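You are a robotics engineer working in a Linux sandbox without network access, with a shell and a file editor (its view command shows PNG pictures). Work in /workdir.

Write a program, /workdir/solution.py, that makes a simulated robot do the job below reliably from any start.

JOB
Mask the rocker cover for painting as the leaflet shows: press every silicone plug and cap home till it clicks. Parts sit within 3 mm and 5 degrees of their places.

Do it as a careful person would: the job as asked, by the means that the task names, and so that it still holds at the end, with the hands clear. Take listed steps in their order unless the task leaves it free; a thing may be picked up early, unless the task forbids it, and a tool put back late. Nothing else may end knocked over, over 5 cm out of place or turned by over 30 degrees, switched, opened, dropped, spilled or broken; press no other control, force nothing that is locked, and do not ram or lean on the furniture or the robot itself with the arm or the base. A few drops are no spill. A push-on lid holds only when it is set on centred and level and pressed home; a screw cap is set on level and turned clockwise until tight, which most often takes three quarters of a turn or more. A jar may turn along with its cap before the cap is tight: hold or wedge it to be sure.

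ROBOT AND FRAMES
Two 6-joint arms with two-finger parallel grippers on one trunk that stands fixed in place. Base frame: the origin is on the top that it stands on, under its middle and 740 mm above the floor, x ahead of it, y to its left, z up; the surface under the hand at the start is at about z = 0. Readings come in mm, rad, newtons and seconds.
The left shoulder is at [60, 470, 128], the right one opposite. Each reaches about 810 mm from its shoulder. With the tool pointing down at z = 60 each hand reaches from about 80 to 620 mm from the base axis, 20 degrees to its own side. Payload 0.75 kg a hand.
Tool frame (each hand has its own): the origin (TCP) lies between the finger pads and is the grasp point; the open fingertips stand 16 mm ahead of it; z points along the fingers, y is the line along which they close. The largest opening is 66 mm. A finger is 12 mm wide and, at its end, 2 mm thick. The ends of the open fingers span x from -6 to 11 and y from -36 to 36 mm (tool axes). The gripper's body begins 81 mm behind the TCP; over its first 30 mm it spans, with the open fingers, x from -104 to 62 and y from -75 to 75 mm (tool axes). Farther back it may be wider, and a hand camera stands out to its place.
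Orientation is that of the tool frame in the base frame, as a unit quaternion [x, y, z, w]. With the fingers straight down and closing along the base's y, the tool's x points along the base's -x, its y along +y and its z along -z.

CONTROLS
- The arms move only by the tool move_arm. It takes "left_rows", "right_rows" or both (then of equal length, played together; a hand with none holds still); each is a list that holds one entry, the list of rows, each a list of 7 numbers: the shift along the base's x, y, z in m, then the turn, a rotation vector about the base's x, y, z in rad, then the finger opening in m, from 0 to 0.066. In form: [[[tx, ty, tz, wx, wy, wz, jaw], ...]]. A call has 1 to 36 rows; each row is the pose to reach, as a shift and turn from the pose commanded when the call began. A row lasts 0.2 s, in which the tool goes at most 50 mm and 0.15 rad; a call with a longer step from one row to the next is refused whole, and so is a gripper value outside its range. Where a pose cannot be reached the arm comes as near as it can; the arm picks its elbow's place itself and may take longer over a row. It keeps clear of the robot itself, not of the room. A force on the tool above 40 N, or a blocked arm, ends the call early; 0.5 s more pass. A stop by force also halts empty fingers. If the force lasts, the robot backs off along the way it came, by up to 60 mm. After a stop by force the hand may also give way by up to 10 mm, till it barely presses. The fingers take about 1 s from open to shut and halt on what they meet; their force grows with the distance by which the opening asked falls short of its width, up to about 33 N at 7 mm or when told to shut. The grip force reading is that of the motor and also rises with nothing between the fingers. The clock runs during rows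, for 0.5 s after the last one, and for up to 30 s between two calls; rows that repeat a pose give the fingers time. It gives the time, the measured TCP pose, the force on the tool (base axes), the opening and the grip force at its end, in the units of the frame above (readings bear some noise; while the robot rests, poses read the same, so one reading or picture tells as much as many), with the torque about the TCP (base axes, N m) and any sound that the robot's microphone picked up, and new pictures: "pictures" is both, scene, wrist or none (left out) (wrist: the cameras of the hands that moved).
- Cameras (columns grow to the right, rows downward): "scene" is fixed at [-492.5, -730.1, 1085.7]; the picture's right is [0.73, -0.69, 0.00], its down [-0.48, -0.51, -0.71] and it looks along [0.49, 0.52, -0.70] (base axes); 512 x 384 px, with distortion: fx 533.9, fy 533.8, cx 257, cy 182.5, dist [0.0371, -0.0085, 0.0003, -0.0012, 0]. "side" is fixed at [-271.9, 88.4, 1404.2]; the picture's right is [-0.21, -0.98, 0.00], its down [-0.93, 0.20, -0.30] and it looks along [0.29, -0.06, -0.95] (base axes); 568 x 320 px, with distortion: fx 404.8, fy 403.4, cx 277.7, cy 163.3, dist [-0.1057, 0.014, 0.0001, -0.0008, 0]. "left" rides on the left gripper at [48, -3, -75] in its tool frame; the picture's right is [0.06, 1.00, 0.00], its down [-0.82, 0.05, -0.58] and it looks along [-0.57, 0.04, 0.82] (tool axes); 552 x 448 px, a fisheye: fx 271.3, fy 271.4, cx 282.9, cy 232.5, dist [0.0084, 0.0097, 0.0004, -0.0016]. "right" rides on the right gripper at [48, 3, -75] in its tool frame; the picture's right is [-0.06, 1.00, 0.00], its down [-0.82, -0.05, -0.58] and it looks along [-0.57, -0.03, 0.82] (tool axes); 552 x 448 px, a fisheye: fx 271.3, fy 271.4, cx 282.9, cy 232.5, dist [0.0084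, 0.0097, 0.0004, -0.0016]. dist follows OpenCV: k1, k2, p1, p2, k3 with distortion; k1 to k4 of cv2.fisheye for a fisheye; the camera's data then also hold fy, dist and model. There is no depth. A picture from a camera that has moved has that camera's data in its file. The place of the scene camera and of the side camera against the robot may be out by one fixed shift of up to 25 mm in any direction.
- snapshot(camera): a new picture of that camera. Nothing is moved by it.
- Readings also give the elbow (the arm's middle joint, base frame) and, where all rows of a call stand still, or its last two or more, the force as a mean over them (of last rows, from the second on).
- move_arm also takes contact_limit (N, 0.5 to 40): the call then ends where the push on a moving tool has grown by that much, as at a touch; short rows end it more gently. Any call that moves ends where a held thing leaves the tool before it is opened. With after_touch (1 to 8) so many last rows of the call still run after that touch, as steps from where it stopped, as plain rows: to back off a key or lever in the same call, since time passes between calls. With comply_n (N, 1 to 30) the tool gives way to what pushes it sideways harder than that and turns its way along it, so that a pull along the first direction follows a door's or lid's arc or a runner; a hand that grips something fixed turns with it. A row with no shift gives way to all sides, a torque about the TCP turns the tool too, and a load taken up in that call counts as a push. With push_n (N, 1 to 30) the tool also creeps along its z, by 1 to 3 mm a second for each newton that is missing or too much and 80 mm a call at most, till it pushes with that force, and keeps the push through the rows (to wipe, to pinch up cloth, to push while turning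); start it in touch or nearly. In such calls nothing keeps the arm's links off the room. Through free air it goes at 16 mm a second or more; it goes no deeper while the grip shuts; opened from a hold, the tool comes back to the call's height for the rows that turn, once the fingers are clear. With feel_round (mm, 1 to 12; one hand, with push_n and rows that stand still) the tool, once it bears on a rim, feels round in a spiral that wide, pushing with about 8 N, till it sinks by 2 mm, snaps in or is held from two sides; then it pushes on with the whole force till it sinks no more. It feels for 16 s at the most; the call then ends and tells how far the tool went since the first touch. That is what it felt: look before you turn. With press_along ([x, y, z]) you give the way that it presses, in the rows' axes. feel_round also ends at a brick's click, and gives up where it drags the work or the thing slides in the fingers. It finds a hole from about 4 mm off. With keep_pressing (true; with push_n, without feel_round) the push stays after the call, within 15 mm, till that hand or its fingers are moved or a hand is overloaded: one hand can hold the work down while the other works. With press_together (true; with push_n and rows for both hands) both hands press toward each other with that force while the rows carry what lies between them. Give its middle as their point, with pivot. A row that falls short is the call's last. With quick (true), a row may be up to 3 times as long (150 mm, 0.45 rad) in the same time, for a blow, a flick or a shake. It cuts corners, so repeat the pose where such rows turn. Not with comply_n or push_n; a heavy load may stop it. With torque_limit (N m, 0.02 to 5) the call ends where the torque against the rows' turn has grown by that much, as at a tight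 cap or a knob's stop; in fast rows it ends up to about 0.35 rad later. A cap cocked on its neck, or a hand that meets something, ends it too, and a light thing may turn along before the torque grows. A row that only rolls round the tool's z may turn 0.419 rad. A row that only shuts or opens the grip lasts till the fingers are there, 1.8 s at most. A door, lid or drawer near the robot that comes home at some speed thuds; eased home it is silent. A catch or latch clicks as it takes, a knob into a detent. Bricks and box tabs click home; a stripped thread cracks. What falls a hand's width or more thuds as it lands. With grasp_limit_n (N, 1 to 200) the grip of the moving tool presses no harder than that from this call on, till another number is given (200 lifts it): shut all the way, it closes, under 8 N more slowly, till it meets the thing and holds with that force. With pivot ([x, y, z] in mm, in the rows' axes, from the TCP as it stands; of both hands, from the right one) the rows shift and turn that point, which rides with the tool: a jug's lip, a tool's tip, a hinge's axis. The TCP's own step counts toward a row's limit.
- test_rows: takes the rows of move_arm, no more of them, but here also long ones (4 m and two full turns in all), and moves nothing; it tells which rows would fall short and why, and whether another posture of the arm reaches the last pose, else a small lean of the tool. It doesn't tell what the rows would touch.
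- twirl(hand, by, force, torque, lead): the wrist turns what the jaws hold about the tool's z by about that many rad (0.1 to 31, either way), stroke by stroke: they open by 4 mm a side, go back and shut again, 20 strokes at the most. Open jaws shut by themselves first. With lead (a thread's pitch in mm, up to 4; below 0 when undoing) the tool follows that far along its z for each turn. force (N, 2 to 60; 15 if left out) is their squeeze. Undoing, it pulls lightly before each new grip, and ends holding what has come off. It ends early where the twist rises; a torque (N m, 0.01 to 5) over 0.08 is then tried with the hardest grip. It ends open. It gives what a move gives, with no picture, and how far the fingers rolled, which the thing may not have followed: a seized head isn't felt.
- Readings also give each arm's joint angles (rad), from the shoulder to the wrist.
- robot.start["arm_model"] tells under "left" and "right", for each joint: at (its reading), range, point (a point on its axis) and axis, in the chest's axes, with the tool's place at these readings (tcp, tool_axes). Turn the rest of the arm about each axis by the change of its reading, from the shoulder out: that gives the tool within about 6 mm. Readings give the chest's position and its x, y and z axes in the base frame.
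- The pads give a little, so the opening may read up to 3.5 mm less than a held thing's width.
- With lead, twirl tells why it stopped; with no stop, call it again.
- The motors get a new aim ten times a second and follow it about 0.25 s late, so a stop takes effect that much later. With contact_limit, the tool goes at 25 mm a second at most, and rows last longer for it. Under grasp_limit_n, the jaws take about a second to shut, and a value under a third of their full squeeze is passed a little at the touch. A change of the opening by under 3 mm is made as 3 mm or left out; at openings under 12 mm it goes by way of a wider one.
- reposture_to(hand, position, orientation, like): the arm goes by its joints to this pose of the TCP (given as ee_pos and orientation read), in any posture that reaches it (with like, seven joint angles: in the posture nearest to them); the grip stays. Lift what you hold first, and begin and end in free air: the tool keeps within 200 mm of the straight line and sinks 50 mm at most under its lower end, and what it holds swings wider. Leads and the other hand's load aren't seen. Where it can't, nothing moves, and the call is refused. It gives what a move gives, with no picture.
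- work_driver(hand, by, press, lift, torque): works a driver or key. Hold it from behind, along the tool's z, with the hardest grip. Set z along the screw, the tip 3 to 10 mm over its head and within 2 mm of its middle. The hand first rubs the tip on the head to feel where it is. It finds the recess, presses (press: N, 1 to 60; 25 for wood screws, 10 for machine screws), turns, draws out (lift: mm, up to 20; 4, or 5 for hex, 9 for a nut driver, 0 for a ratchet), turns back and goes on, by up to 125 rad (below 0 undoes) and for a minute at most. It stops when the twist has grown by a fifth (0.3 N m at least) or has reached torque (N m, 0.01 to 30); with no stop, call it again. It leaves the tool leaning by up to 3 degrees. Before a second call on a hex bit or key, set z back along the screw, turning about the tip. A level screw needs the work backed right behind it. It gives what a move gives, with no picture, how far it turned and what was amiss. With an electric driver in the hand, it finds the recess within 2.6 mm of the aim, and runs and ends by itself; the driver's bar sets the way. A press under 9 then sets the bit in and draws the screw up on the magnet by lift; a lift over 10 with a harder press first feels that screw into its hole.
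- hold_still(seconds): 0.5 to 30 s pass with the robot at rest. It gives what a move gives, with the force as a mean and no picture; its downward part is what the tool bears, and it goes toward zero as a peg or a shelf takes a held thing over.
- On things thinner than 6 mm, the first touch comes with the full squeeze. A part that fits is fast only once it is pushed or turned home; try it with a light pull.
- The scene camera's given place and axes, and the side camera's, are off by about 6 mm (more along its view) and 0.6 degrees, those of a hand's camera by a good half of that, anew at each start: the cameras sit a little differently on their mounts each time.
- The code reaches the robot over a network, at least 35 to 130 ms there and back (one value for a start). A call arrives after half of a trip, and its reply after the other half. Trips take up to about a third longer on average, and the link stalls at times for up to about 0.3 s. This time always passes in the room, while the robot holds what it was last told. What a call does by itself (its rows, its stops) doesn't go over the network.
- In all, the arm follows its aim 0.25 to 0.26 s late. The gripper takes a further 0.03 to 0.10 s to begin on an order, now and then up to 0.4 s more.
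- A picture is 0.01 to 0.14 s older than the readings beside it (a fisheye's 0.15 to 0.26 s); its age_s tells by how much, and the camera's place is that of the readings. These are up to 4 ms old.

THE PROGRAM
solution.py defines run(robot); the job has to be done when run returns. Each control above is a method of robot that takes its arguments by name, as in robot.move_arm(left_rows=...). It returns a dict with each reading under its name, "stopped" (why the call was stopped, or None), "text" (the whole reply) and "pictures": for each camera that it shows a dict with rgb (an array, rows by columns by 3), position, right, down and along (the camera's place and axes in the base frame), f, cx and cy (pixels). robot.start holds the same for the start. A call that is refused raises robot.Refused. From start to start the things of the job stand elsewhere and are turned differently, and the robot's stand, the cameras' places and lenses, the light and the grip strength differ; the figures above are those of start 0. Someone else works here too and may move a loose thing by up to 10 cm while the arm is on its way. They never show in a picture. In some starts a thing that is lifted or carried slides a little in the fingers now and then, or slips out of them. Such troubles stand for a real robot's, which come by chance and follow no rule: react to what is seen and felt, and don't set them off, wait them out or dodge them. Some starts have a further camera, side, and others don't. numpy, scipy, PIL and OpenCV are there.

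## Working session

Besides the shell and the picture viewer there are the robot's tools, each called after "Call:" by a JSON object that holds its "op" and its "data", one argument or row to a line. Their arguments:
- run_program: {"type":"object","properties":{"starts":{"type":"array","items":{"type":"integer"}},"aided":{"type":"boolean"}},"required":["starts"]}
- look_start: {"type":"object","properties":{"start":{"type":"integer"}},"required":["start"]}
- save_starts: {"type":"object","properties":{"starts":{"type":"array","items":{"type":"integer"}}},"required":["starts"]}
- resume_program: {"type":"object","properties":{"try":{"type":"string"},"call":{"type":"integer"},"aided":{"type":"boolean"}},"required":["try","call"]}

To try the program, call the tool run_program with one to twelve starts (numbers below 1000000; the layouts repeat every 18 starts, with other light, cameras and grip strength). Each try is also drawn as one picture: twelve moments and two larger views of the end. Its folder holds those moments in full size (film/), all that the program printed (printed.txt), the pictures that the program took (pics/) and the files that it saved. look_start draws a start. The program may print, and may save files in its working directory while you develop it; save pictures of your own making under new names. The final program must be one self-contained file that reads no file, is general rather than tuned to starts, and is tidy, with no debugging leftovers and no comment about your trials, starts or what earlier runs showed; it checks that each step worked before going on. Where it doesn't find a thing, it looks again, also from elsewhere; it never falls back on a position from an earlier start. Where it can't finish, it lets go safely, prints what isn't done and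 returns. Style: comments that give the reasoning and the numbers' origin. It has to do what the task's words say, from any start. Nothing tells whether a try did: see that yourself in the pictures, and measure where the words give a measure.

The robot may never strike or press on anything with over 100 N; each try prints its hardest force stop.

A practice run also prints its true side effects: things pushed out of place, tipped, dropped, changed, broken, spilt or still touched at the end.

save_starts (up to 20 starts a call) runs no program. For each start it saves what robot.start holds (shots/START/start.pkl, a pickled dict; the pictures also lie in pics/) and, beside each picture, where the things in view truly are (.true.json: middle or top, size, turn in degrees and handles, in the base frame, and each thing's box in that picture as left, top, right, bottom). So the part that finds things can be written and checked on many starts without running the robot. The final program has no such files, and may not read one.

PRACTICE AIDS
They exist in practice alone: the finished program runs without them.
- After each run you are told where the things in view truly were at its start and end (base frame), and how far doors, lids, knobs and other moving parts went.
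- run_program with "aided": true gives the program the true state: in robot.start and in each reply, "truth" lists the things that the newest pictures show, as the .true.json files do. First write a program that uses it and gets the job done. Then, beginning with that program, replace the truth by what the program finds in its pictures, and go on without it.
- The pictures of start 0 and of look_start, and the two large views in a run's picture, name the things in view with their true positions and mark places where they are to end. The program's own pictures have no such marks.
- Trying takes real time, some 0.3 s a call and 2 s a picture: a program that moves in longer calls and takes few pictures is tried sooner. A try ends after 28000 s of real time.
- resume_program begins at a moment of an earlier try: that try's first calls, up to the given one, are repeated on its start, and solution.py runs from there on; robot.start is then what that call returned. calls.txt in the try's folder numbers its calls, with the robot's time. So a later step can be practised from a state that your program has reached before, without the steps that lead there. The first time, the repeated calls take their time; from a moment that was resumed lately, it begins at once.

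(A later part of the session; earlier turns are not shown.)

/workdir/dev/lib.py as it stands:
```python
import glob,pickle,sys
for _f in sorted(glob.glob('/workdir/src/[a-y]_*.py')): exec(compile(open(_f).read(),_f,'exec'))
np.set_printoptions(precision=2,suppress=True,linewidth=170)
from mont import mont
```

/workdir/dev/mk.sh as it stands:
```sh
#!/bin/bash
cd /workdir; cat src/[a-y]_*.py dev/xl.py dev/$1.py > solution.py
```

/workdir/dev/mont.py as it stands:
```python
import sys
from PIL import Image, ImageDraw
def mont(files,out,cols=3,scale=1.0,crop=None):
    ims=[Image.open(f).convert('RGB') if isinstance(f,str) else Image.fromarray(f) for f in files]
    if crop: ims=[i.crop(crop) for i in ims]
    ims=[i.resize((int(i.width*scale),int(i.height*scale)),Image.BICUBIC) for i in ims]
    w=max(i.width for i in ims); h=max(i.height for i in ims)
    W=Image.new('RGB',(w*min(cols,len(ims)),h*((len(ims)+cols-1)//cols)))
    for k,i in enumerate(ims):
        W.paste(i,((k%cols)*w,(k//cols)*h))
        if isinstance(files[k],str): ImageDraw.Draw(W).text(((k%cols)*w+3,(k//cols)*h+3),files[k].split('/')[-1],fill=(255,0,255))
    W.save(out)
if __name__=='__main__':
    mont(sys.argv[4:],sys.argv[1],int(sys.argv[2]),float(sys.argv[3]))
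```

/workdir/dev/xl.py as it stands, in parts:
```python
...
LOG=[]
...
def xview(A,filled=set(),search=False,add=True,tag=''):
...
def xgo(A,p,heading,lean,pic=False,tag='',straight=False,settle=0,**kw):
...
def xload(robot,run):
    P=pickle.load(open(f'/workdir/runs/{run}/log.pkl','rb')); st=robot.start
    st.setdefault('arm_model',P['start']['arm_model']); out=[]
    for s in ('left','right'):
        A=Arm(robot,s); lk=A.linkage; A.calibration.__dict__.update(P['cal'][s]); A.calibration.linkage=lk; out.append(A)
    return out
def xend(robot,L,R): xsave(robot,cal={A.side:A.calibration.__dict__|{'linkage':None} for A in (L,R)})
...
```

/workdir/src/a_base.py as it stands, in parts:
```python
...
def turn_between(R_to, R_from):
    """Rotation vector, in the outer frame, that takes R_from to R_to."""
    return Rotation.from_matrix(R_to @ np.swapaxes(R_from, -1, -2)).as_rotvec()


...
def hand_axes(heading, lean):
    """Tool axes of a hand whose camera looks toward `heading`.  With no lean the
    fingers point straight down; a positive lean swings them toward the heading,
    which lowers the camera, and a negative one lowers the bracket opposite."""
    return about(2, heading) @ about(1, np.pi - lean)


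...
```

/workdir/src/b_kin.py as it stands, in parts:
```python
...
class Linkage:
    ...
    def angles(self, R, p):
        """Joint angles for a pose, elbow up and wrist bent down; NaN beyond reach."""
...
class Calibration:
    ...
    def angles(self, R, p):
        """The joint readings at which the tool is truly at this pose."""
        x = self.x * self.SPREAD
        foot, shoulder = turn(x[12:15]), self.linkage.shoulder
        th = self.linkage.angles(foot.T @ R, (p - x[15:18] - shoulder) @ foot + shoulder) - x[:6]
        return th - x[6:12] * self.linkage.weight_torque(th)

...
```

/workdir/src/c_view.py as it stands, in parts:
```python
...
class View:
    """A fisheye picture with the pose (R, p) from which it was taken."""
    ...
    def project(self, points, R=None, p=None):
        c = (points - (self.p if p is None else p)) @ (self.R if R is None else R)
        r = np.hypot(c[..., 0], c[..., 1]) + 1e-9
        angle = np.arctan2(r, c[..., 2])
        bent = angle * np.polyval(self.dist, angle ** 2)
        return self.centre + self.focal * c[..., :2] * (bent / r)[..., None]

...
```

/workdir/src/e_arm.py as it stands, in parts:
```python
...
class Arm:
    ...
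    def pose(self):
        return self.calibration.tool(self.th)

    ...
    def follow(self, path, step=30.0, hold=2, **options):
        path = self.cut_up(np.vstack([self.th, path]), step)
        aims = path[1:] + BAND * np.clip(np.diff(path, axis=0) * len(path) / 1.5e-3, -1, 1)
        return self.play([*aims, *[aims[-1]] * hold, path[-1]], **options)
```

```bash
cd /workdir; cat runs/013_start7/printed.txt | sed 's/ dth \[[^]]*\]//; s/array//g' | grep -E '^(TOL|press|jaw|\()|stopped' | cut -c1-200
```

```text
jaw 0 14.3 32.7 [-2.   1.   5.8] []
(([ 25., 285.,  18.]), 164.0, 82)
(([ 24., 285., 120.]), 168.0, 82) in hand [ 9.76  4.25 22.88]
TOL blue (1.5, 0) before [ 2. -2. 74.] 20 after (([-48.,  38.,  69.]), 118.0, 19) [ 0.  0. 34.] [-2.8  5.1  4.6] 13.7 []
TOL blue (2.5, 0) before [ 1.  0. 74.] 18 after (([-46.,  36.,  70.]), 117.0, 18) [ 0.  0. 34.] [-1.3  1.5  1.1] 13.4 []
TOL blue (3.5, 0) before [ 2.  0. 70.] 18 after (([-47.,  38.,  69.]), 116.0, 18) [ 0.  0. 34.] [-1.5 -0.3  0.5] 13.4 []
TOL blue (0, -2.5) before [-2. -4. 73.] 18 after (([-50.,  37.,  63.]), 116.0, 11) [ 0. -1. 34.] [ 1.4 -1.2 -0.4] 13.7 []
TOL blue (0, 3) before [-1.  2. 75.] 9 after (([-51.,  39.,  64.]), 115.0, 9) [-1. -2. 34.] [-0.3 -0.8  1.1] 13.7 []
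TOL blue (-4.5, 0) before [-8. -1. 72.] 8 after (([-54.,  35.,  70.]), 114.0, 9) [-1. -2. 34.] [-0.1 -0.1  0.1] 13.7 []
(([-52.,  36., 115.]), 114.0, 8)
(([-51.,  40.,  71.]), 115.0, 8)
(([-49.,  38.,  61.]), 115.0, 8)
press 4 [0.73, -0.77, 3.6] [-47.11  39.21  63.47] (([-49.,  38.,  61.]), 115.0, 8) [-1. -2. 34.] 13.7 []
press 8 [2.2, -0.18, 5.01] [-46.45  38.98  63.78] (([-49.,  38.,  61.]), 115.0, 8) [-1. -2. 34.] 13.7 []
press 12 [1.35, -0.43, 7.83] [-46.83  39.66  62.33] (([-49.,  38.,  60.]), 114.0, 9) [-1. -2. 34.] 13.7 []
press 16 [0.68, 1.65, 12.01] [-48.76  40.67  60.82] (([-50.,  39.,  59.]), 114.0, 11) [-1. -2. 34.] 13.7 []
press 20 [1.16, 2.57, 13.75] [-48.6   40.45  60.27] (([-50.,  39.,  59.]), 113.0, 13) [-1. -2. 34.] 13.7 []
press 24 [-0.81, 1.41, 16.07] [-48.89  41.09  59.59] (([-50.,  39.,  59.]), 113.0, 15) [-1. -2. 34.] 13.7 []
press 28 [0.78, 3.9, 16.1] [-49.07  42.42  57.97] (([-50.,  39.,  59.]), 114.0, 17) [-1. -2. 34.] 14.0 []
press 32 [-1.61, 5.37, 18.01] [-48.6   43.19  56.85] (([-50.,  40.,  59.]), 114.0, 17) [-1. -2. 34.] 13.7 []
jaw 29.7 29.7 0.1 [ 0.5  2.6 -1.3] []
(([-50.,  39.,  59.]), 113.0, 14)
(([-50.,  39.,  59.]), 113.0, 14)
jaw 0 10.4 33.0 [-3.  -2.8  3.4] []
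(([  19., -184.,   13.]), 94.0, 1)
(([  16., -186.,  113.]), 94.0, 2) in hand [ 3.48  0.29 21.43]
TOL orange (1.5, 0) before [ 2. -1. 83.] 1 after (([ 49., -84.,  73.]), 100.0, 1) [ 0.  0. 34.] [3.4 7.8 2.4] 17.4 []
TOL orange (2.5, 0) before [ 3. -1. 84.] 1 after (([ 53., -83.,  79.]), 100.0, 6) [ 0.  0. 34.] [6.7 9.2 7.7] 17.4 []
TOL orange (3.5, 0) before [ 4.  0. 84.] 7 after (([ 52., -86.,  80.]), 100.0, 6) [ 0.  0. 34.] [2.4 4.1 6.6] 17.4 []
TOL orange (0, -2.5) before [ 1. -3. 86.] 6 after (([ 48., -88.,  81.]), 100.0, 6) [ 0.  0. 34.] [0.  0.2 1. ] 17.4 []
TOL orange (0, 3) before [ 0.  2. 84.] 7 after (([ 49., -84.,  73.]), 100.0, 7) [ 0.  0. 34.] [-5.  -8.2 -2.7] 17.4 []
TOL orange (-4.5, 0) before [-6. -2. 82.] 7 after (([ 44., -84.,  81.]), 100.0, 6) [ 0.  0. 34.] [1.9 3.9 5.4] 17.4 []
(([ 48., -85., 126.]), 101.0, 7)
(([ 47., -85.,  85.]), 100.0, 7)
(([ 49., -84.,  66.]), 100.0, 6)
press 4 [-0.63, 0.02, 1.68] [ 48.92 -83.06  66.18] (([ 49., -84.,  66.]), 100.0, 5) [ 0.  0. 34.] 17.4 []
press 8 [1.06, 2.74, 5.31] [ 48.72 -83.37  63.18] (([ 49., -84.,  63.]), 100.0, 5) [-1.  0. 34.] 17.4 []
press 12 [0.02, 0.27, 7.83] [ 47.75 -83.83  60.1 ] (([ 48., -85.,  61.]), 100.0, 3) [-1.  0. 34.] 17.4 []
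press 16 [3.4, 6.46, 17.96] [ 47.82 -84.55  59.53] (([ 48., -85.,  60.]), 100.0, 0) [-1.  0. 34.] 17.4 ['heard: snap']
jaw 33.4 33.3 0.2 [-3.  -3.9 -0.2] []
(([ 48., -85.,  60.]), 100.0, 0)
(([ 48., -85.,  60.]), 100.0, 0)
jaw 0 7.8 32.9 [1.8 0.7 2. ] []
(([  93., -354.,    6.]), 111.0, 89)
(([  95., -351.,  116.]), 110.0, 88) in hand [ 6.4  -0.39 15.31]
TOL green (1.5, 0) before [ 3. -1. 78.] 1 after (([ 51., -35.,  77.]), 100.0, 1) [-1.  0. 34.] [-2.1 -3.2  4.1] 11.2 []
TOL green (2.5, 0) before [ 3.  0. 80.] 1 after (([ 51., -36.,  77.]), 100.0, 1) [-1.  0. 34.] [-3. -4.  5.] 11.2 []
TOL green (3.5, 0) before [ 6. -1. 78.] 0 after (([ 53., -35.,  77.]), 101.0, 1) [-1.  0. 34.] [-2.7 -3.6  5.3] 11.2 []
TOL green (0, -2.5) before [ 1. -5. 78.] 2 after (([ 49., -38.,  77.]), 101.0, 1) [-1.  0. 34.] [-1.4 -3.6  2.4] 11.2 []
TOL green (0, 3) before [ 4.  1. 78.] 2 after (([ 49., -32.,  76.]), 101.0, 4) [-1.  0. 34.] [-0.3 -4.1  4.9] 11.2 []
TOL green (-4.5, 0) before [-3. -1. 80.] 5 after (([ 45., -36.,  77.]), 101.0, 4) [ 0.  0. 34.] [-0.5 -1.3  4.7] 11.2 []
(([ 49., -36., 121.]), 101.0, 5)
(([ 49., -32.,  82.]), 102.0, 4)
(([ 48., -35.,  66.]), 101.0, 3)
press 4 [1.97, 4.1, 2.78] [ 46.92 -35.71  65.41] (([ 48., -35.,  66.]), 102.0, 3) [-1.  0. 34.] 11.2 []
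press 8 [-0.44, 2.5, 5.16] [ 46.92 -37.03  63.45] (([ 47., -36.,  64.]), 102.0, 1) [-1.  0. 34.] 11.2 []
press 12 [0.76, 3.62, 8.74] [ 46.9  -36.84  60.39] (([ 47., -36.,  60.]), 102.0, 1) [-1. -1. 34.] 11.2 []
press 16 [3.0, 5.04, 13.8] [ 46.36 -37.52  58.53] (([ 47., -36.,  59.]), 102.0, 0) [-1. -1. 34.] 11.2 ['heard: snap']
jaw 27.2 27.2 0.1 [-0.8  0.2 -0.3] []
(([ 47., -36.,  59.]), 103.0, 0)
(([ 47., -36.,  59.]), 103.0, 0)
```

```bash
cd /workdir; cat > dev/e11.py <<'EOF'
COVER=np.array([270.,40,0])
def run(robot):
    L,R=xload(robot,'007_start7')
    try:
        A=R; A.jaw_aim=30
        for h,l in ((100,58),(100,68),(100,80),(-70,-46),(-70,-56),(-70,-68)):
            p=np.array([170,-430,0.]) if l>0 else np.array([150,-400,0.])
            xgo(A,p+[0,0,130],h,l,settle=1)
            Rm,q=A.pose(); z0=max(14,-(81*np.cos(l*D)-(62 if l>0 else 104)*np.sin(abs(l)*D)))+14
            xgo(A,p+[0,0,z0],h,l,settle=1,straight=True,step=15)
            for k in range(30):
                Rm,q=A.pose(); th=A.calibration.angles(Rm,q-[0,0,3]); A.follow([th],step=2); q1=A.pose()[1]
                if q1[2]>q[2]-1 and A.force[2]>5: break
            Rm,q=A.pose(); print('TOUCH',l,'up in tool',Rm[2],'tcp z',q[2],A.force)
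            xgo(A,p+[0,0,130],h,l,straight=True)
        xgo(A,[30,-350,200],20,0)
        for p,h,l in (([-150,-420,30],0,0),([-210,-380,20],90,0),([-210,-380,20],-90,0),([-210,-380,20],-90,-40),([-230,-40,100],90,0),([-200,-80,100],180,0),([50,-300,30],30,-60)):
            th=A.calibration.angles(hand_axes(h*D,l*D),np.array(p,float)); path=np.linspace(A.th,th,12)[1:]
            (R0,p0),(Rr,pp)=A.linkage.pose(A.th),A.linkage.pose(path)
            r=robot.test_rows(right_rows=[np.c_[(pp-p0)/1000,turn_between(Rr,R0),np.full(len(pp),0.03)].tolist()])
            print('TEST',p,h,l,th,{k:v for k,v in r.items() if k!='pictures'})
        for p,h,l in (([0,-170,200],90,0),([0,-170,200],0,0),([0,-170,200],45,0),([0,-170,200],-45,0)):
            xgo(R,p,h,l)
            xgo(L,[0,40,250],-90,55,settle=1,pic=True); xview(L,add=False,tag='hand'); LOG[-1]['other']=R.pose()
        xgo(L,[-80,160,200],-140,60,settle=1,pic=True); xview(L,add=False,tag='mast')
        xgo(L,[-60,200,150],-140,30,settle=1,pic=True); xview(L,add=False,tag='mast')
    finally:
        xend(robot,L,R)
EOF
dev/mk.sh e11
```

```text
(no output)
```

Call:
{"op": "resume_program", "data": {
  "try": "007_start7",
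  "call": 18
}}

```text
start 7: the program ran to its end; ended at 240 s after 103 calls; force stops 0; side effects: none; picture: runs/014_start7/film.png
truly, at the start (base frame, mm): yellow filler plug middle [162.0, 376.0, 16.0], turned -83.0 degrees; red well plug middle [386.0, 259.0, 12.0], turned 84.0 degrees; red well plug middle [279.0, 358.0, 28.0], turned -90.0 degrees; red well plug middle [269.0, 228.0, 14.0], turned 121.0 degrees; blue thread plug middle [336.0, 222.0, 6.0], turned 118.0 degrees; blue thread plug middle [240.0, 401.0, 14.0], turned 70.0 degrees; blue thread plug middle [291.0, 321.0, 18.0], turned 27.0 degrees; blue thread plug middle [181.0, 214.0, 6.0], turned 69.0 degrees; orange stub cap middle [288.0, -144.0, 13.0], turned 94.0 degrees; orange stub cap middle [232.0, -176.0, 21.0], turned -95.0 degrees; green stud cap middle [264.0, -281.0, 18.0], turned 12.0 degrees; green stud cap middle [233.0, -218.0, 18.0], turned -124.0 degrees; green stud cap middle [184.0, -274.0, 18.0], turned 90.0 degrees; green stud cap middle [363.0, -313.0, 6.0], turned 115.0 degrees; masking leaflet middle [530.0, -24.0, 133.0], turned -88.0 degrees; rocker cover middle [270.0, 40.0, 34.0], turned -90.0 degrees
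truly, at the end (base frame, mm): yellow filler plug middle [162.0, 376.0, 16.0], turned -83.0 degrees; red well plug middle [386.0, 259.0, 12.0], turned 84.0 degrees; red well plug middle [279.0, 358.0, 28.0], turned -90.0 degrees; red well plug middle [269.0, 228.0, 14.0], turned 121.0 degrees; blue thread plug middle [336.0, 222.0, 6.0], turned 118.0 degrees; blue thread plug middle [240.0, 401.0, 14.0], turned 70.0 degrees; blue thread plug middle [291.0, 321.0, 18.0], turned 27.0 degrees; blue thread plug middle [181.0, 214.0, 6.0], turned 69.0 degrees; orange stub cap middle [288.0, -144.0, 13.0], turned 94.0 degrees; orange stub cap middle [232.0, -176.0, 21.0], turned -95.0 degrees; green stud cap middle [264.0, -281.0, 18.0], turned 12.0 degrees; green stud cap middle [233.0, -218.0, 18.0], turned -124.0 degrees; green stud cap middle [184.0, -274.0, 18.0], turned 90.0 degrees; green stud cap middle [363.0, -313.0, 6.0], turned 115.0 degrees; plug board middle [274.0, 320.0, 10.0], turned -90.0 degrees; cap board middle [269.0, -225.0, 11.0], turned -90.0 degrees
0. 250.] err [ 1.78 -0.8   1.07] [-0.25 -0.01  0.06] dth [ 3.36  3.82 -5.19 -5.91  1.    5.05] F [0.7 0.2 0.9] w 66.1 None []
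view hand (101, 132) [-0.25 -0.2  -0.03] [0.83 0.49 1.41]
 right t 215.5 to [   0. -170.  200.] err [-1.23  0.18 -0.25] [-1.63 -0.87  0.24] dth [ 16.75   9.42 -11.44 -27.95  18.54  13.73] F [-3.9 -5.8 -4.7] w 30.0 None []
 left t 216.9 to [  0.  40. 250.] err [-0.11 -0.57  1.44] [-0.16 -0.29 -0.23] dth [-0.64 -0.18 -3.19 -0.91  1.    5.05] F [-2.6  0.2 -1.4] w 66.1 None []
 left t 218.3 to [  0.  40. 250.] err [-0.25  0.18 -0.74] [0.09 0.26 0.19] dth [-0.64 -0.18  1.81  1.09 -1.   -5.95] F [ 0.5 -0.9  0.7] w 66.1 None []
view hand (105, 135) [ 0.04 -0.01 -0.02] [0.8  1.54 0.35]
 right t 221.2 to [   0. -170.  200.] err [-0.81  1.3  -0.09] [-0.05  1.07 -0.06] dth [ -4.25   9.48 -12.33  15.47  13.42  -3.87] F [-4.4 -6.5 -4.9] w 30.0 None []
 left t 222.6 to [  0.  40. 250.] err [-0.57 -0.32 -0.02] [-0.16  0.14 -0.01] dth [-0.64 -0.18  1.81 -5.91 -1.    3.05] F [ 2.7 -3.1  2.2] w 66.1 None []
 left t 224.0 to [  0.  40. 250.] err [ 0.66  0.93 -0.05] [ 0.15  0.02 -0.04] dth [ 3.36 -0.18 -1.19  3.09  5.   -0.95] F [-0.6  0.6  0.7] w 66.1 None []
view hand (100, 135) [-0.23 -0.06 -0.21] [0.48 0.66 0.9 ]
 right t 228.4 to [   0. -170.  200.] err [-1.21 -1.31  3.05] [-1.7  -0.55  0.18] dth [ 12.75   7.32 -19.63 -23.83  32.73  10.33] F [-4.3 -6.7 -3.7] w 30.0 None []
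 left t 229.8 to [  0.  40. 250.] err [ 0.07  0.34 -1.4 ] [0.12 0.01 0.15] dth [-0.64 -0.18  3.81  1.09 -4.   -0.95] F [-2.   2.7 -2.7] w 66.1 None []
 left t 231.2 to [  0.  40. 250.] err [ 0.17 -0.15 -0.26] [-0.08 -0.03  0.13] dth [-0.64 -0.18  1.81 -1.91 -4.    1.05] F [ 1.1 -0.3  0.1] w 66.1 None []
view hand (103, 134) [-0.23 -0.18 -0.09] [0.54 0.63 0.94]
 left t 234.4 to [-80. 160. 200.] err [0.15 0.01 3.7 ] [-0.25  1.24 -0.06] dth [  5.2    5.29  -7.12 -11.1   20.12  -7.62] F [ 2.2  0.3 -1.7] w 66.1 None []
 left t 235.8 to [-80. 160. 200.] err [-0.7   0.38  1.8 ] [-0.27 -0.34  0.07] dth [ 0.2  -8.71  1.88 -1.1  -0.88  0.38] F [0.6 0.5 0.2] w 66.1 None []
view mast (103, 151) [-0.16 -0.24 -0.09] [ 0.82  0.52 -0.76]
 left t 238.3 to [-60. 200. 150.] err [-0.58  0.1   1.79] [-0.09  0.06 -0.61] dth [-0.69 -0.44 -5.38  0.63  9.93  5.93] F [ 4.2 -1.3  1.9] w 66.1 None []
 left t 239.7 to [-60. 200. 150.] err [-0.34  0.37 -0.17] [0.16 0.05 0.05] dth [-0.69 -0.44  0.62  1.63  0.93 -3.07] F [ 0.4 -0.2  1.2] w 66.1 None []
view mast (225, 357) [-0.13  0.2  -0.09] [2.05 0.67 0.31]
```

```bash
cd /workdir; cat runs/014_start7/printed.txt | sed 's/ dth \[[^]]*\]//; s/array//g' | grep -E '^(TOUCH|TEST|view|Trace|[A-Za-z]*Error)|stopped|reach' | cut -c1-520
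```

```text
TOUCH 58 up in tool [-0.85 -0.   -0.52] tcp z 16.082274533517282 [-5.1 -3.9 10.1]
TOUCH 68 up in tool [-0.93  0.   -0.37] tcp z 25.93173232854838 [-1.5 -0.1  9.4]
TOUCH 80 up in tool [-0.98 -0.   -0.18] tcp z 45.714876417500214 [-2.1  0.1  9.6]
TOUCH -46 up in tool [ 0.72  0.   -0.69] tcp z 13.427938005311836 [-7.3 -2.3  7.4]
TOUCH -56 up in tool [ 0.83  0.   -0.56] tcp z 33.06162858633301 [-4.9  0.4  7.8]
TOUCH -68 up in tool [ 0.93  0.   -0.38] tcp z 61.64210211498631 [-0.8  0.6  7.4]
TEST [-150, -420, 30] 0 0 [ 0.97 -0.66  2.84 -0.    0.97  0.96] {'stopped': None, 'text': "right hand would fall short: row 9, 10, 11 (row 9: the arm would meet the robot's body; short by 3.0 mm and 0.0 rad; no clear posture reaches the last pose from here)", 'right hand would fall short': "row 9, 10, 11 (row 9: the arm would meet the robot's body; short by 3.0 mm and 0.0 rad; no clear posture reaches the last pose from here)"}
TEST [-210, -380, 20] 90 0 [ 1.56 -0.51  2.81 -0.    0.86 -0.02] {'stopped': None, 'text': "right hand would fall short: row 9, 10, 11 (row 9: the arm would meet the robot's body; short by 9.0 mm and 0.035 rad; no clear posture reaches the last pose from here; it does with the tool turned by [-0.367, 0.367, 0.0] rad about the base axes)", 'right hand would fall short': "row 9, 10, 11 (row 9: the arm would meet the robot's body; short by 9.0 mm and 0.035 rad; no clear posture reaches the last pose from here; it does
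TEST [-210, -380, 20] -90 0 [ 1.56 -0.51  2.81 -0.    0.86  3.12] {'stopped': None, 'text': "right hand would fall short: row 9, 10, 11 (row 9: the arm would meet the robot's body; short by 18.0 mm and 0.105 rad; no clear posture reaches the last pose from here; it does with the tool turned by [-0.367, 0.367, -0.017] rad about the base axes)", 'right hand would fall short': "row 9, 10, 11 (row 9: the arm would meet the robot's body; short by 18.0 mm and 0.105 rad; no clear posture reaches the last pose from here; i
TEST [-210, -380, 20] -90 -40 [ 0.42 -1.51  3.19  0.68  1.23  1.83] {'stopped': None, 'text': "right hand would fall short: row 8, 9, 10, 11 (row 8: the arm would meet the robot's body; short by 12.0 mm and 0.07 rad; no clear posture reaches the last pose from here)", 'right hand would fall short': "row 8, 9, 10, 11 (row 8: the arm would meet the robot's body; short by 12.0 mm and 0.07 rad; no clear posture reaches the last pose from here)"}
TEST [-230, -40, 100] 90 0 [ 1.61  0.43  1.4  -0.    1.32  0.03] {'stopped': None, 'text': "right hand would fall short: row 9, 10, 11 (row 9: the arm would meet the robot's body; short by 38.0 mm and 0.087 rad; no clear posture reaches the last pose from here)", 'right hand would fall short': "row 9, 10, 11 (row 9: the arm would meet the robot's body; short by 38.0 mm and 0.087 rad; no clear posture reaches the last pose from here)"}
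TEST [-200, -80, 100] 180 0 [ 1.54  0.3   1.6  -0.    1.25 -1.61] {'stopped': None, 'text': "right hand would fall short: row 9, 10, 11 (row 9: the arm would meet the robot's body; short by 9.0 mm and 0.07 rad; no clear posture reaches the last pose from here; it does with the tool turned by [0.0, 0.524, 0.0] rad about the base axes)", 'right hand would fall short': "row 9, 10, 11 (row 9: the arm would meet the robot's body; short by 9.0 mm and 0.07 rad; no clear posture reaches the last pose from here; it does wit
TEST [50, -300, 30] 30 -60 [0.62 0.8  1.36 0.1  2.04 0.08] {'stopped': None, 'text': 'every row is in reach', 'every row is in reach': ''}
view hand (101, 132) [-0.25 -0.2  -0.03] [0.83 0.49 1.41]
view hand (105, 135) [ 0.04 -0.01 -0.02] [0.8  1.54 0.35]
view hand (100, 135) [-0.23 -0.06 -0.21] [0.48 0.66 0.9 ]
view hand (103, 134) [-0.23 -0.18 -0.09] [0.54 0.63 0.94]
view mast (103, 151) [-0.16 -0.24 -0.09] [ 0.82  0.52 -0.76]
view mast (225, 357) [-0.13  0.2  -0.09] [2.05 0.67 0.31]
```

```bash
cd /workdir/dev; cat >> lib.py <<'EOF'
D=np.pi/180
def mkview(d):
    v=View.__new__(View); v.__dict__.update(d); v.smooth=cv2.GaussianBlur(v.rgb.astype(np.float32),(0,0),0.7); return v
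def load(run):
    P=pickle.load(open(glob.glob(f'/workdir/runs/{run}*')[0]+'/log.pkl','rb')); return P,[mkview(d) for d in P['log']]
def crop(v,centre,half,k):
    c=np.round(centre).astype(int); M=np.float32([[k,0,k*(half-c[0])+(k-1)/2],[0,k,k*(half-c[1])+(k-1)/2]])
    return cv2.warpAffine(v.rgb,M,(2*half*k,2*half*k),flags=cv2.INTER_CUBIC),(lambda px:px*k+M[:,2])
def dots(im,px,col=(255,0,255),r=1):
    for p in np.reshape(px,(-1,2)):
        if np.abs(p).max()<1e4: cv2.circle(im,tuple(np.round(p*16).astype(int)),int(r*16),col,-1,cv2.LINE_AA,4)
def boxpts(lo,hi,n=12):
    c=np.array(list(itertools.product(*zip(lo,hi))),float); out=[]
    for a,b in itertools.combinations(range(8),2):
        if (c[a]!=c[b]).sum()==1: out.append(np.linspace(c[a],c[b],n))
    return np.concatenate(out)
EOF
cat > h1.py <<'EOF'
from lib import *
P,V=load('014'); ims=[]
B=[((28,-16,-112),(63,16,-80)),((-106,-23,-128),(-60,23,-90)),((-22,-53,-112),(22,53,-72)),((-60,-23,-140),(20,23,-100)),((-22,-24,-200),(22,24,-112))]
for v in V[:4]:
    R,p=v.other; im,f=crop(v,v.project(p+R@[0,0,-80.]),130,2)
    for k,(lo,hi) in enumerate(B): dots(im,f(v.project(p+boxpts(lo,hi)@R.T)),[(255,0,255),(0,255,0),(0,255,255),(255,255,0),(255,0,0)][k],0.7)
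    ims.append(im[::-1,::-1].copy())
ims+= [v.rgb for v in V[4:]]
mont(ims,'../v/a.png',3)
EOF
python h1.py
```

```text
(no output)
```

View /workdir/v/a.png

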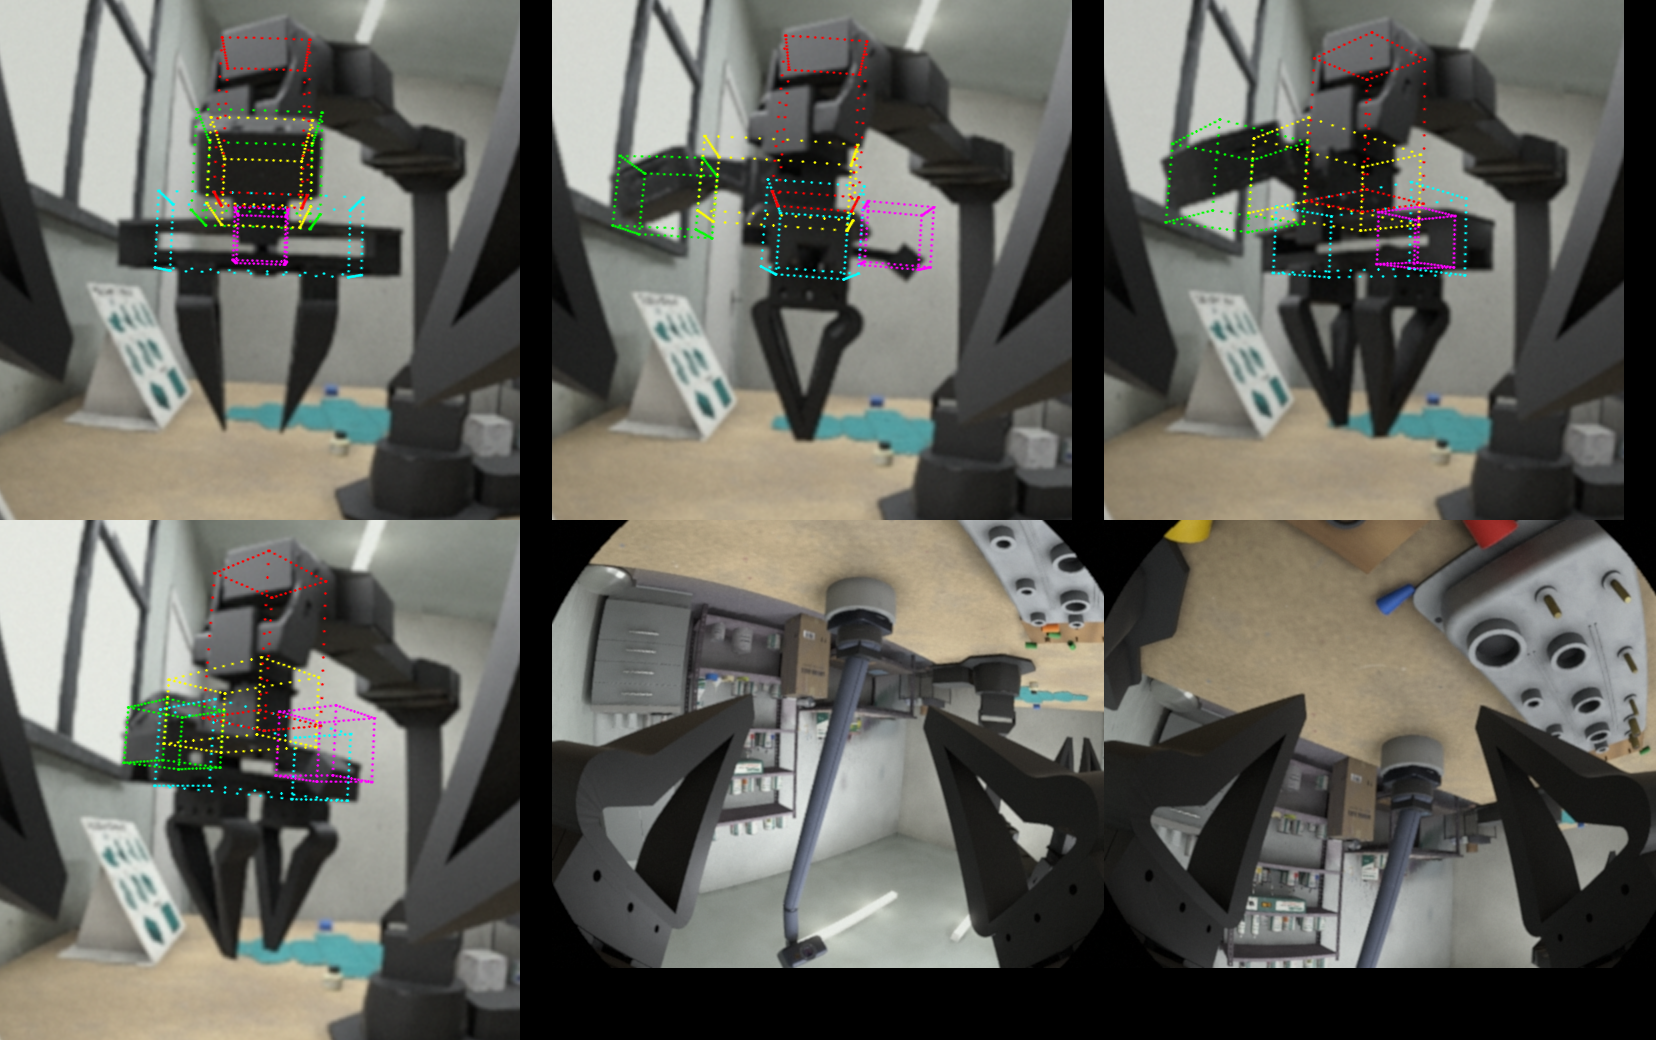

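```bash
cd /workdir/dev; cat > s1.py <<'EOF'
from lib import *
import json
for s in range(18):
    st=pickle.load(open(f'../shots/{s}/start.pkl','rb'))
    T={}
    for f in glob.glob(f'../shots/{s}/pics/*.true.json'):
        j=json.load(open(f))
        for t in (j if isinstance(j,list) else j.get('things',j)): T[t['name']]=t
    c=np.array(T['rocker cover']['centre']) if 'rocker cover' in T else np.zeros(3); l=T.get('masking leaflet')
    print(s,st['left_ee_pos'],st['right_ee_pos'],np.round(st['left_orientation'],1),np.round(st['right_orientation'],1),st['left_grip_width'],c[:2],(np.array(l['centre'])-c)[:2] if l else None,l['yaw'] if l else '',list(st['pictures']))
EOF
python s1.py
```

```text
0 [278.3, 313.2, 327.5] [395.7, -469.9, 204.5] [ 0.  1.  0. -0.] [-0.  1. -0. -0.] 65.9 [0. 0.] None  ['scene', 'right', 'left', 'side']
1 [310.4, 281.4, 287.2] [395.7, -469.8, 204.5] [ 0.  1.  0. -0.] [ 0.  1. -0. -0.] 66.0 [0. 0.] [429.  37.] -93.0 ['scene', 'right', 'left', 'side']
2 [350.1, 434.4, 292.4] [289.9, 0.3, 226.0] [ 0.  1.  0. -0.] [-0.  1. -0. -0.] 66.0 [220.  40.] [246.  38.] -87.0 ['scene', 'right', 'left', 'side']
3 [349.4, 230.6, 227.7] [337.8, -106.8, 227.2] [ 0.  1.  0. -0.] [-0.  1. -0. -0.] 66.0 [270. -10.] [237. -14.] -98.0 ['scene', 'right', 'left', 'side']
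4 [294.4, 196.9, 312.3] [349.3, -59.2, 227.1] [ 0.  1.  0. -0.] [-0.  1. -0. -0.] 65.9 [270. -10.] [254. -62.] -77.0 ['scene', 'right', 'left', 'side']
5 [352.2, 335.6, 268.1] [351.8, -44.5, 225.9] [ 0.  1.  0. -0.] [-0.  1. -0. -0.] 66.0 [270. -10.] [229.  -1.] -97.0 ['scene', 'right', 'left', 'side']
6 [390.1, 352.2, 279.4] [352.5, -34.0, 224.9] [-0.  1.  0. -0.] [-0.  1. -0. -0.] 66.0 [270.  40.] [243.  21.] -88.0 ['scene', 'right', 'left', 'side']
7 [351.5, 381.4, 300.2] [352.6, -37.3, 225.6] [ 0.  1.  0. -0.] [-0.  1. -0. -0.] 66.1 [270.  40.] [260. -64.] -88.0 ['scene', 'right', 'left', 'side']
8 [350.9, 228.2, 228.5] [344.0, -84.3, 226.4] [ 0.  1.  0. -0.] [-0.  1. -0. -0.] 66.0 [220. -10.] [267. -77.] -79.0 ['scene', 'right', 'left', 'side']
9 [321.0, 149.9, 228.6] [271.2, -103.3, 274.6] [ 0.  1.  0. -0.] [-0.  1. -0. -0.] 66.1 [270. -10.] None  ['scene', 'right', 'left', 'side']
10 [288.3, 207.1, 318.3] [343.6, -85.7, 226.8] [ 0.  1.  0. -0.] [ 0.  1. -0. -0.] 66.1 [170. -10.] [ 254. -107.] -96.0 ['scene', 'right', 'left', 'side']
11 [330.3, 256.9, 278.4] [349.2, -58.1, 226.7] [ 0.  1.  0. -0.] [-0.  1. -0. -0.] 66.0 [270. -10.] [274.  45.] -87.0 ['scene', 'right', 'left', 'side']
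12 [318.5, 155.7, 278.4] [333.0, -121.8, 248.8] [ 0.  1.  0. -0.] [-0.  1. -0. -0.] 66.0 [220. -10.] [249. -31.] -92.0 ['scene', 'right', 'left', 'side']
13 [415.7, 295.6, 228.5] [288.8, -25.8, 225.8] [ 0.  1.  0. -0.] [ 0.  1. -0. -0.] 66.0 [320.  40.] None  ['scene', 'right', 'left', 'side']
14 [387.5, 297.1, 261.4] [338.4, -104.3, 227.3] [ 0.  1.  0. -0.] [-0.  1. -0. -0.] 66.0 [270. -10.] [265. -17.] -89.0 ['scene', 'right', 'left', 'side']
15 [291.4, 202.7, 310.5] [289.0, -23.6, 226.4] [ 0.  1.  0. -0.] [-0.  1. -0. -0.] 66.0 [270. -10.] [235. -61.] -85.0 ['scene', 'right', 'left', 'side']
16 [289.6, 204.7, 277.3] [335.1, -115.1, 227.8] [ 0.  1.  0. -0.] [-0.  1. -0. -0.] 66.1 [170. -10.] [251.  55.] -92.0 ['scene', 'right', 'left', 'side']
17 [407.9, 300.6, 228.2] [340.8, -96.0, 226.6] [ 0.  1.  0. -0.] [-0.  1. -0. -0.] 66.0 [270. -10.] [254. -34.] -93.0 ['scene', 'right', 'left', 'side']
```

```bash
cd /workdir/dev; cat > s2.py <<'EOF'
from lib import *
import json
import matplotlib; 
EOF
cat > s2.py <<'EOF'
from lib import *
import json
im=np.full((1000,700,3),255,np.uint8); col=dict(yellow=(220,200,0),red=(255,0,0),blue=(0,0,255),orange=(255,128,0),green=(0,160,0))
TR={}
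for s in range(18):
    T={}
    for f in glob.glob(f'../shots/{s}/pics/*.true.json'):
        j=json.load(open(f))
        for t in (j if isinstance(j,list) else j.get('things',j)): T[(t['name'],tuple(t['centre']))]=t
    TR[s]=list(T.values())
    c=[np.array(t['centre']) for t in T.values() if t['name']=='rocker cover']
    if not c: continue
    for t in T.values():
        k=t['name'].split()[0]
        if k in col:
            p=np.array(t['centre'])-c[0]; cv2.circle(im,(int(350+p[0]),int(500-p[1])),4,col[k],-1)
            if t['tilt'] not in range(78,93) and t['tilt']>3: cv2.putText(im,str(t['tilt']),(int(355+p[0]),int(500-p[1])),0,0.35,(0,0,0))
cv2.rectangle(im,(350-86,330),(350+86,670),(0,0,0))
for x in (-200,200): cv2.line(im,(350+x,0),(350+x,1000),(200,200,200))
for y in (-400,400): cv2.line(im,(0,500+y),(700,500+y),(200,200,200))
mont([np.rot90(im).copy()],'../v/a.png',1); pickle.dump(TR,open('truth.pkl','wb'))
EOF
python s2.py
```

```text
(no output)
```

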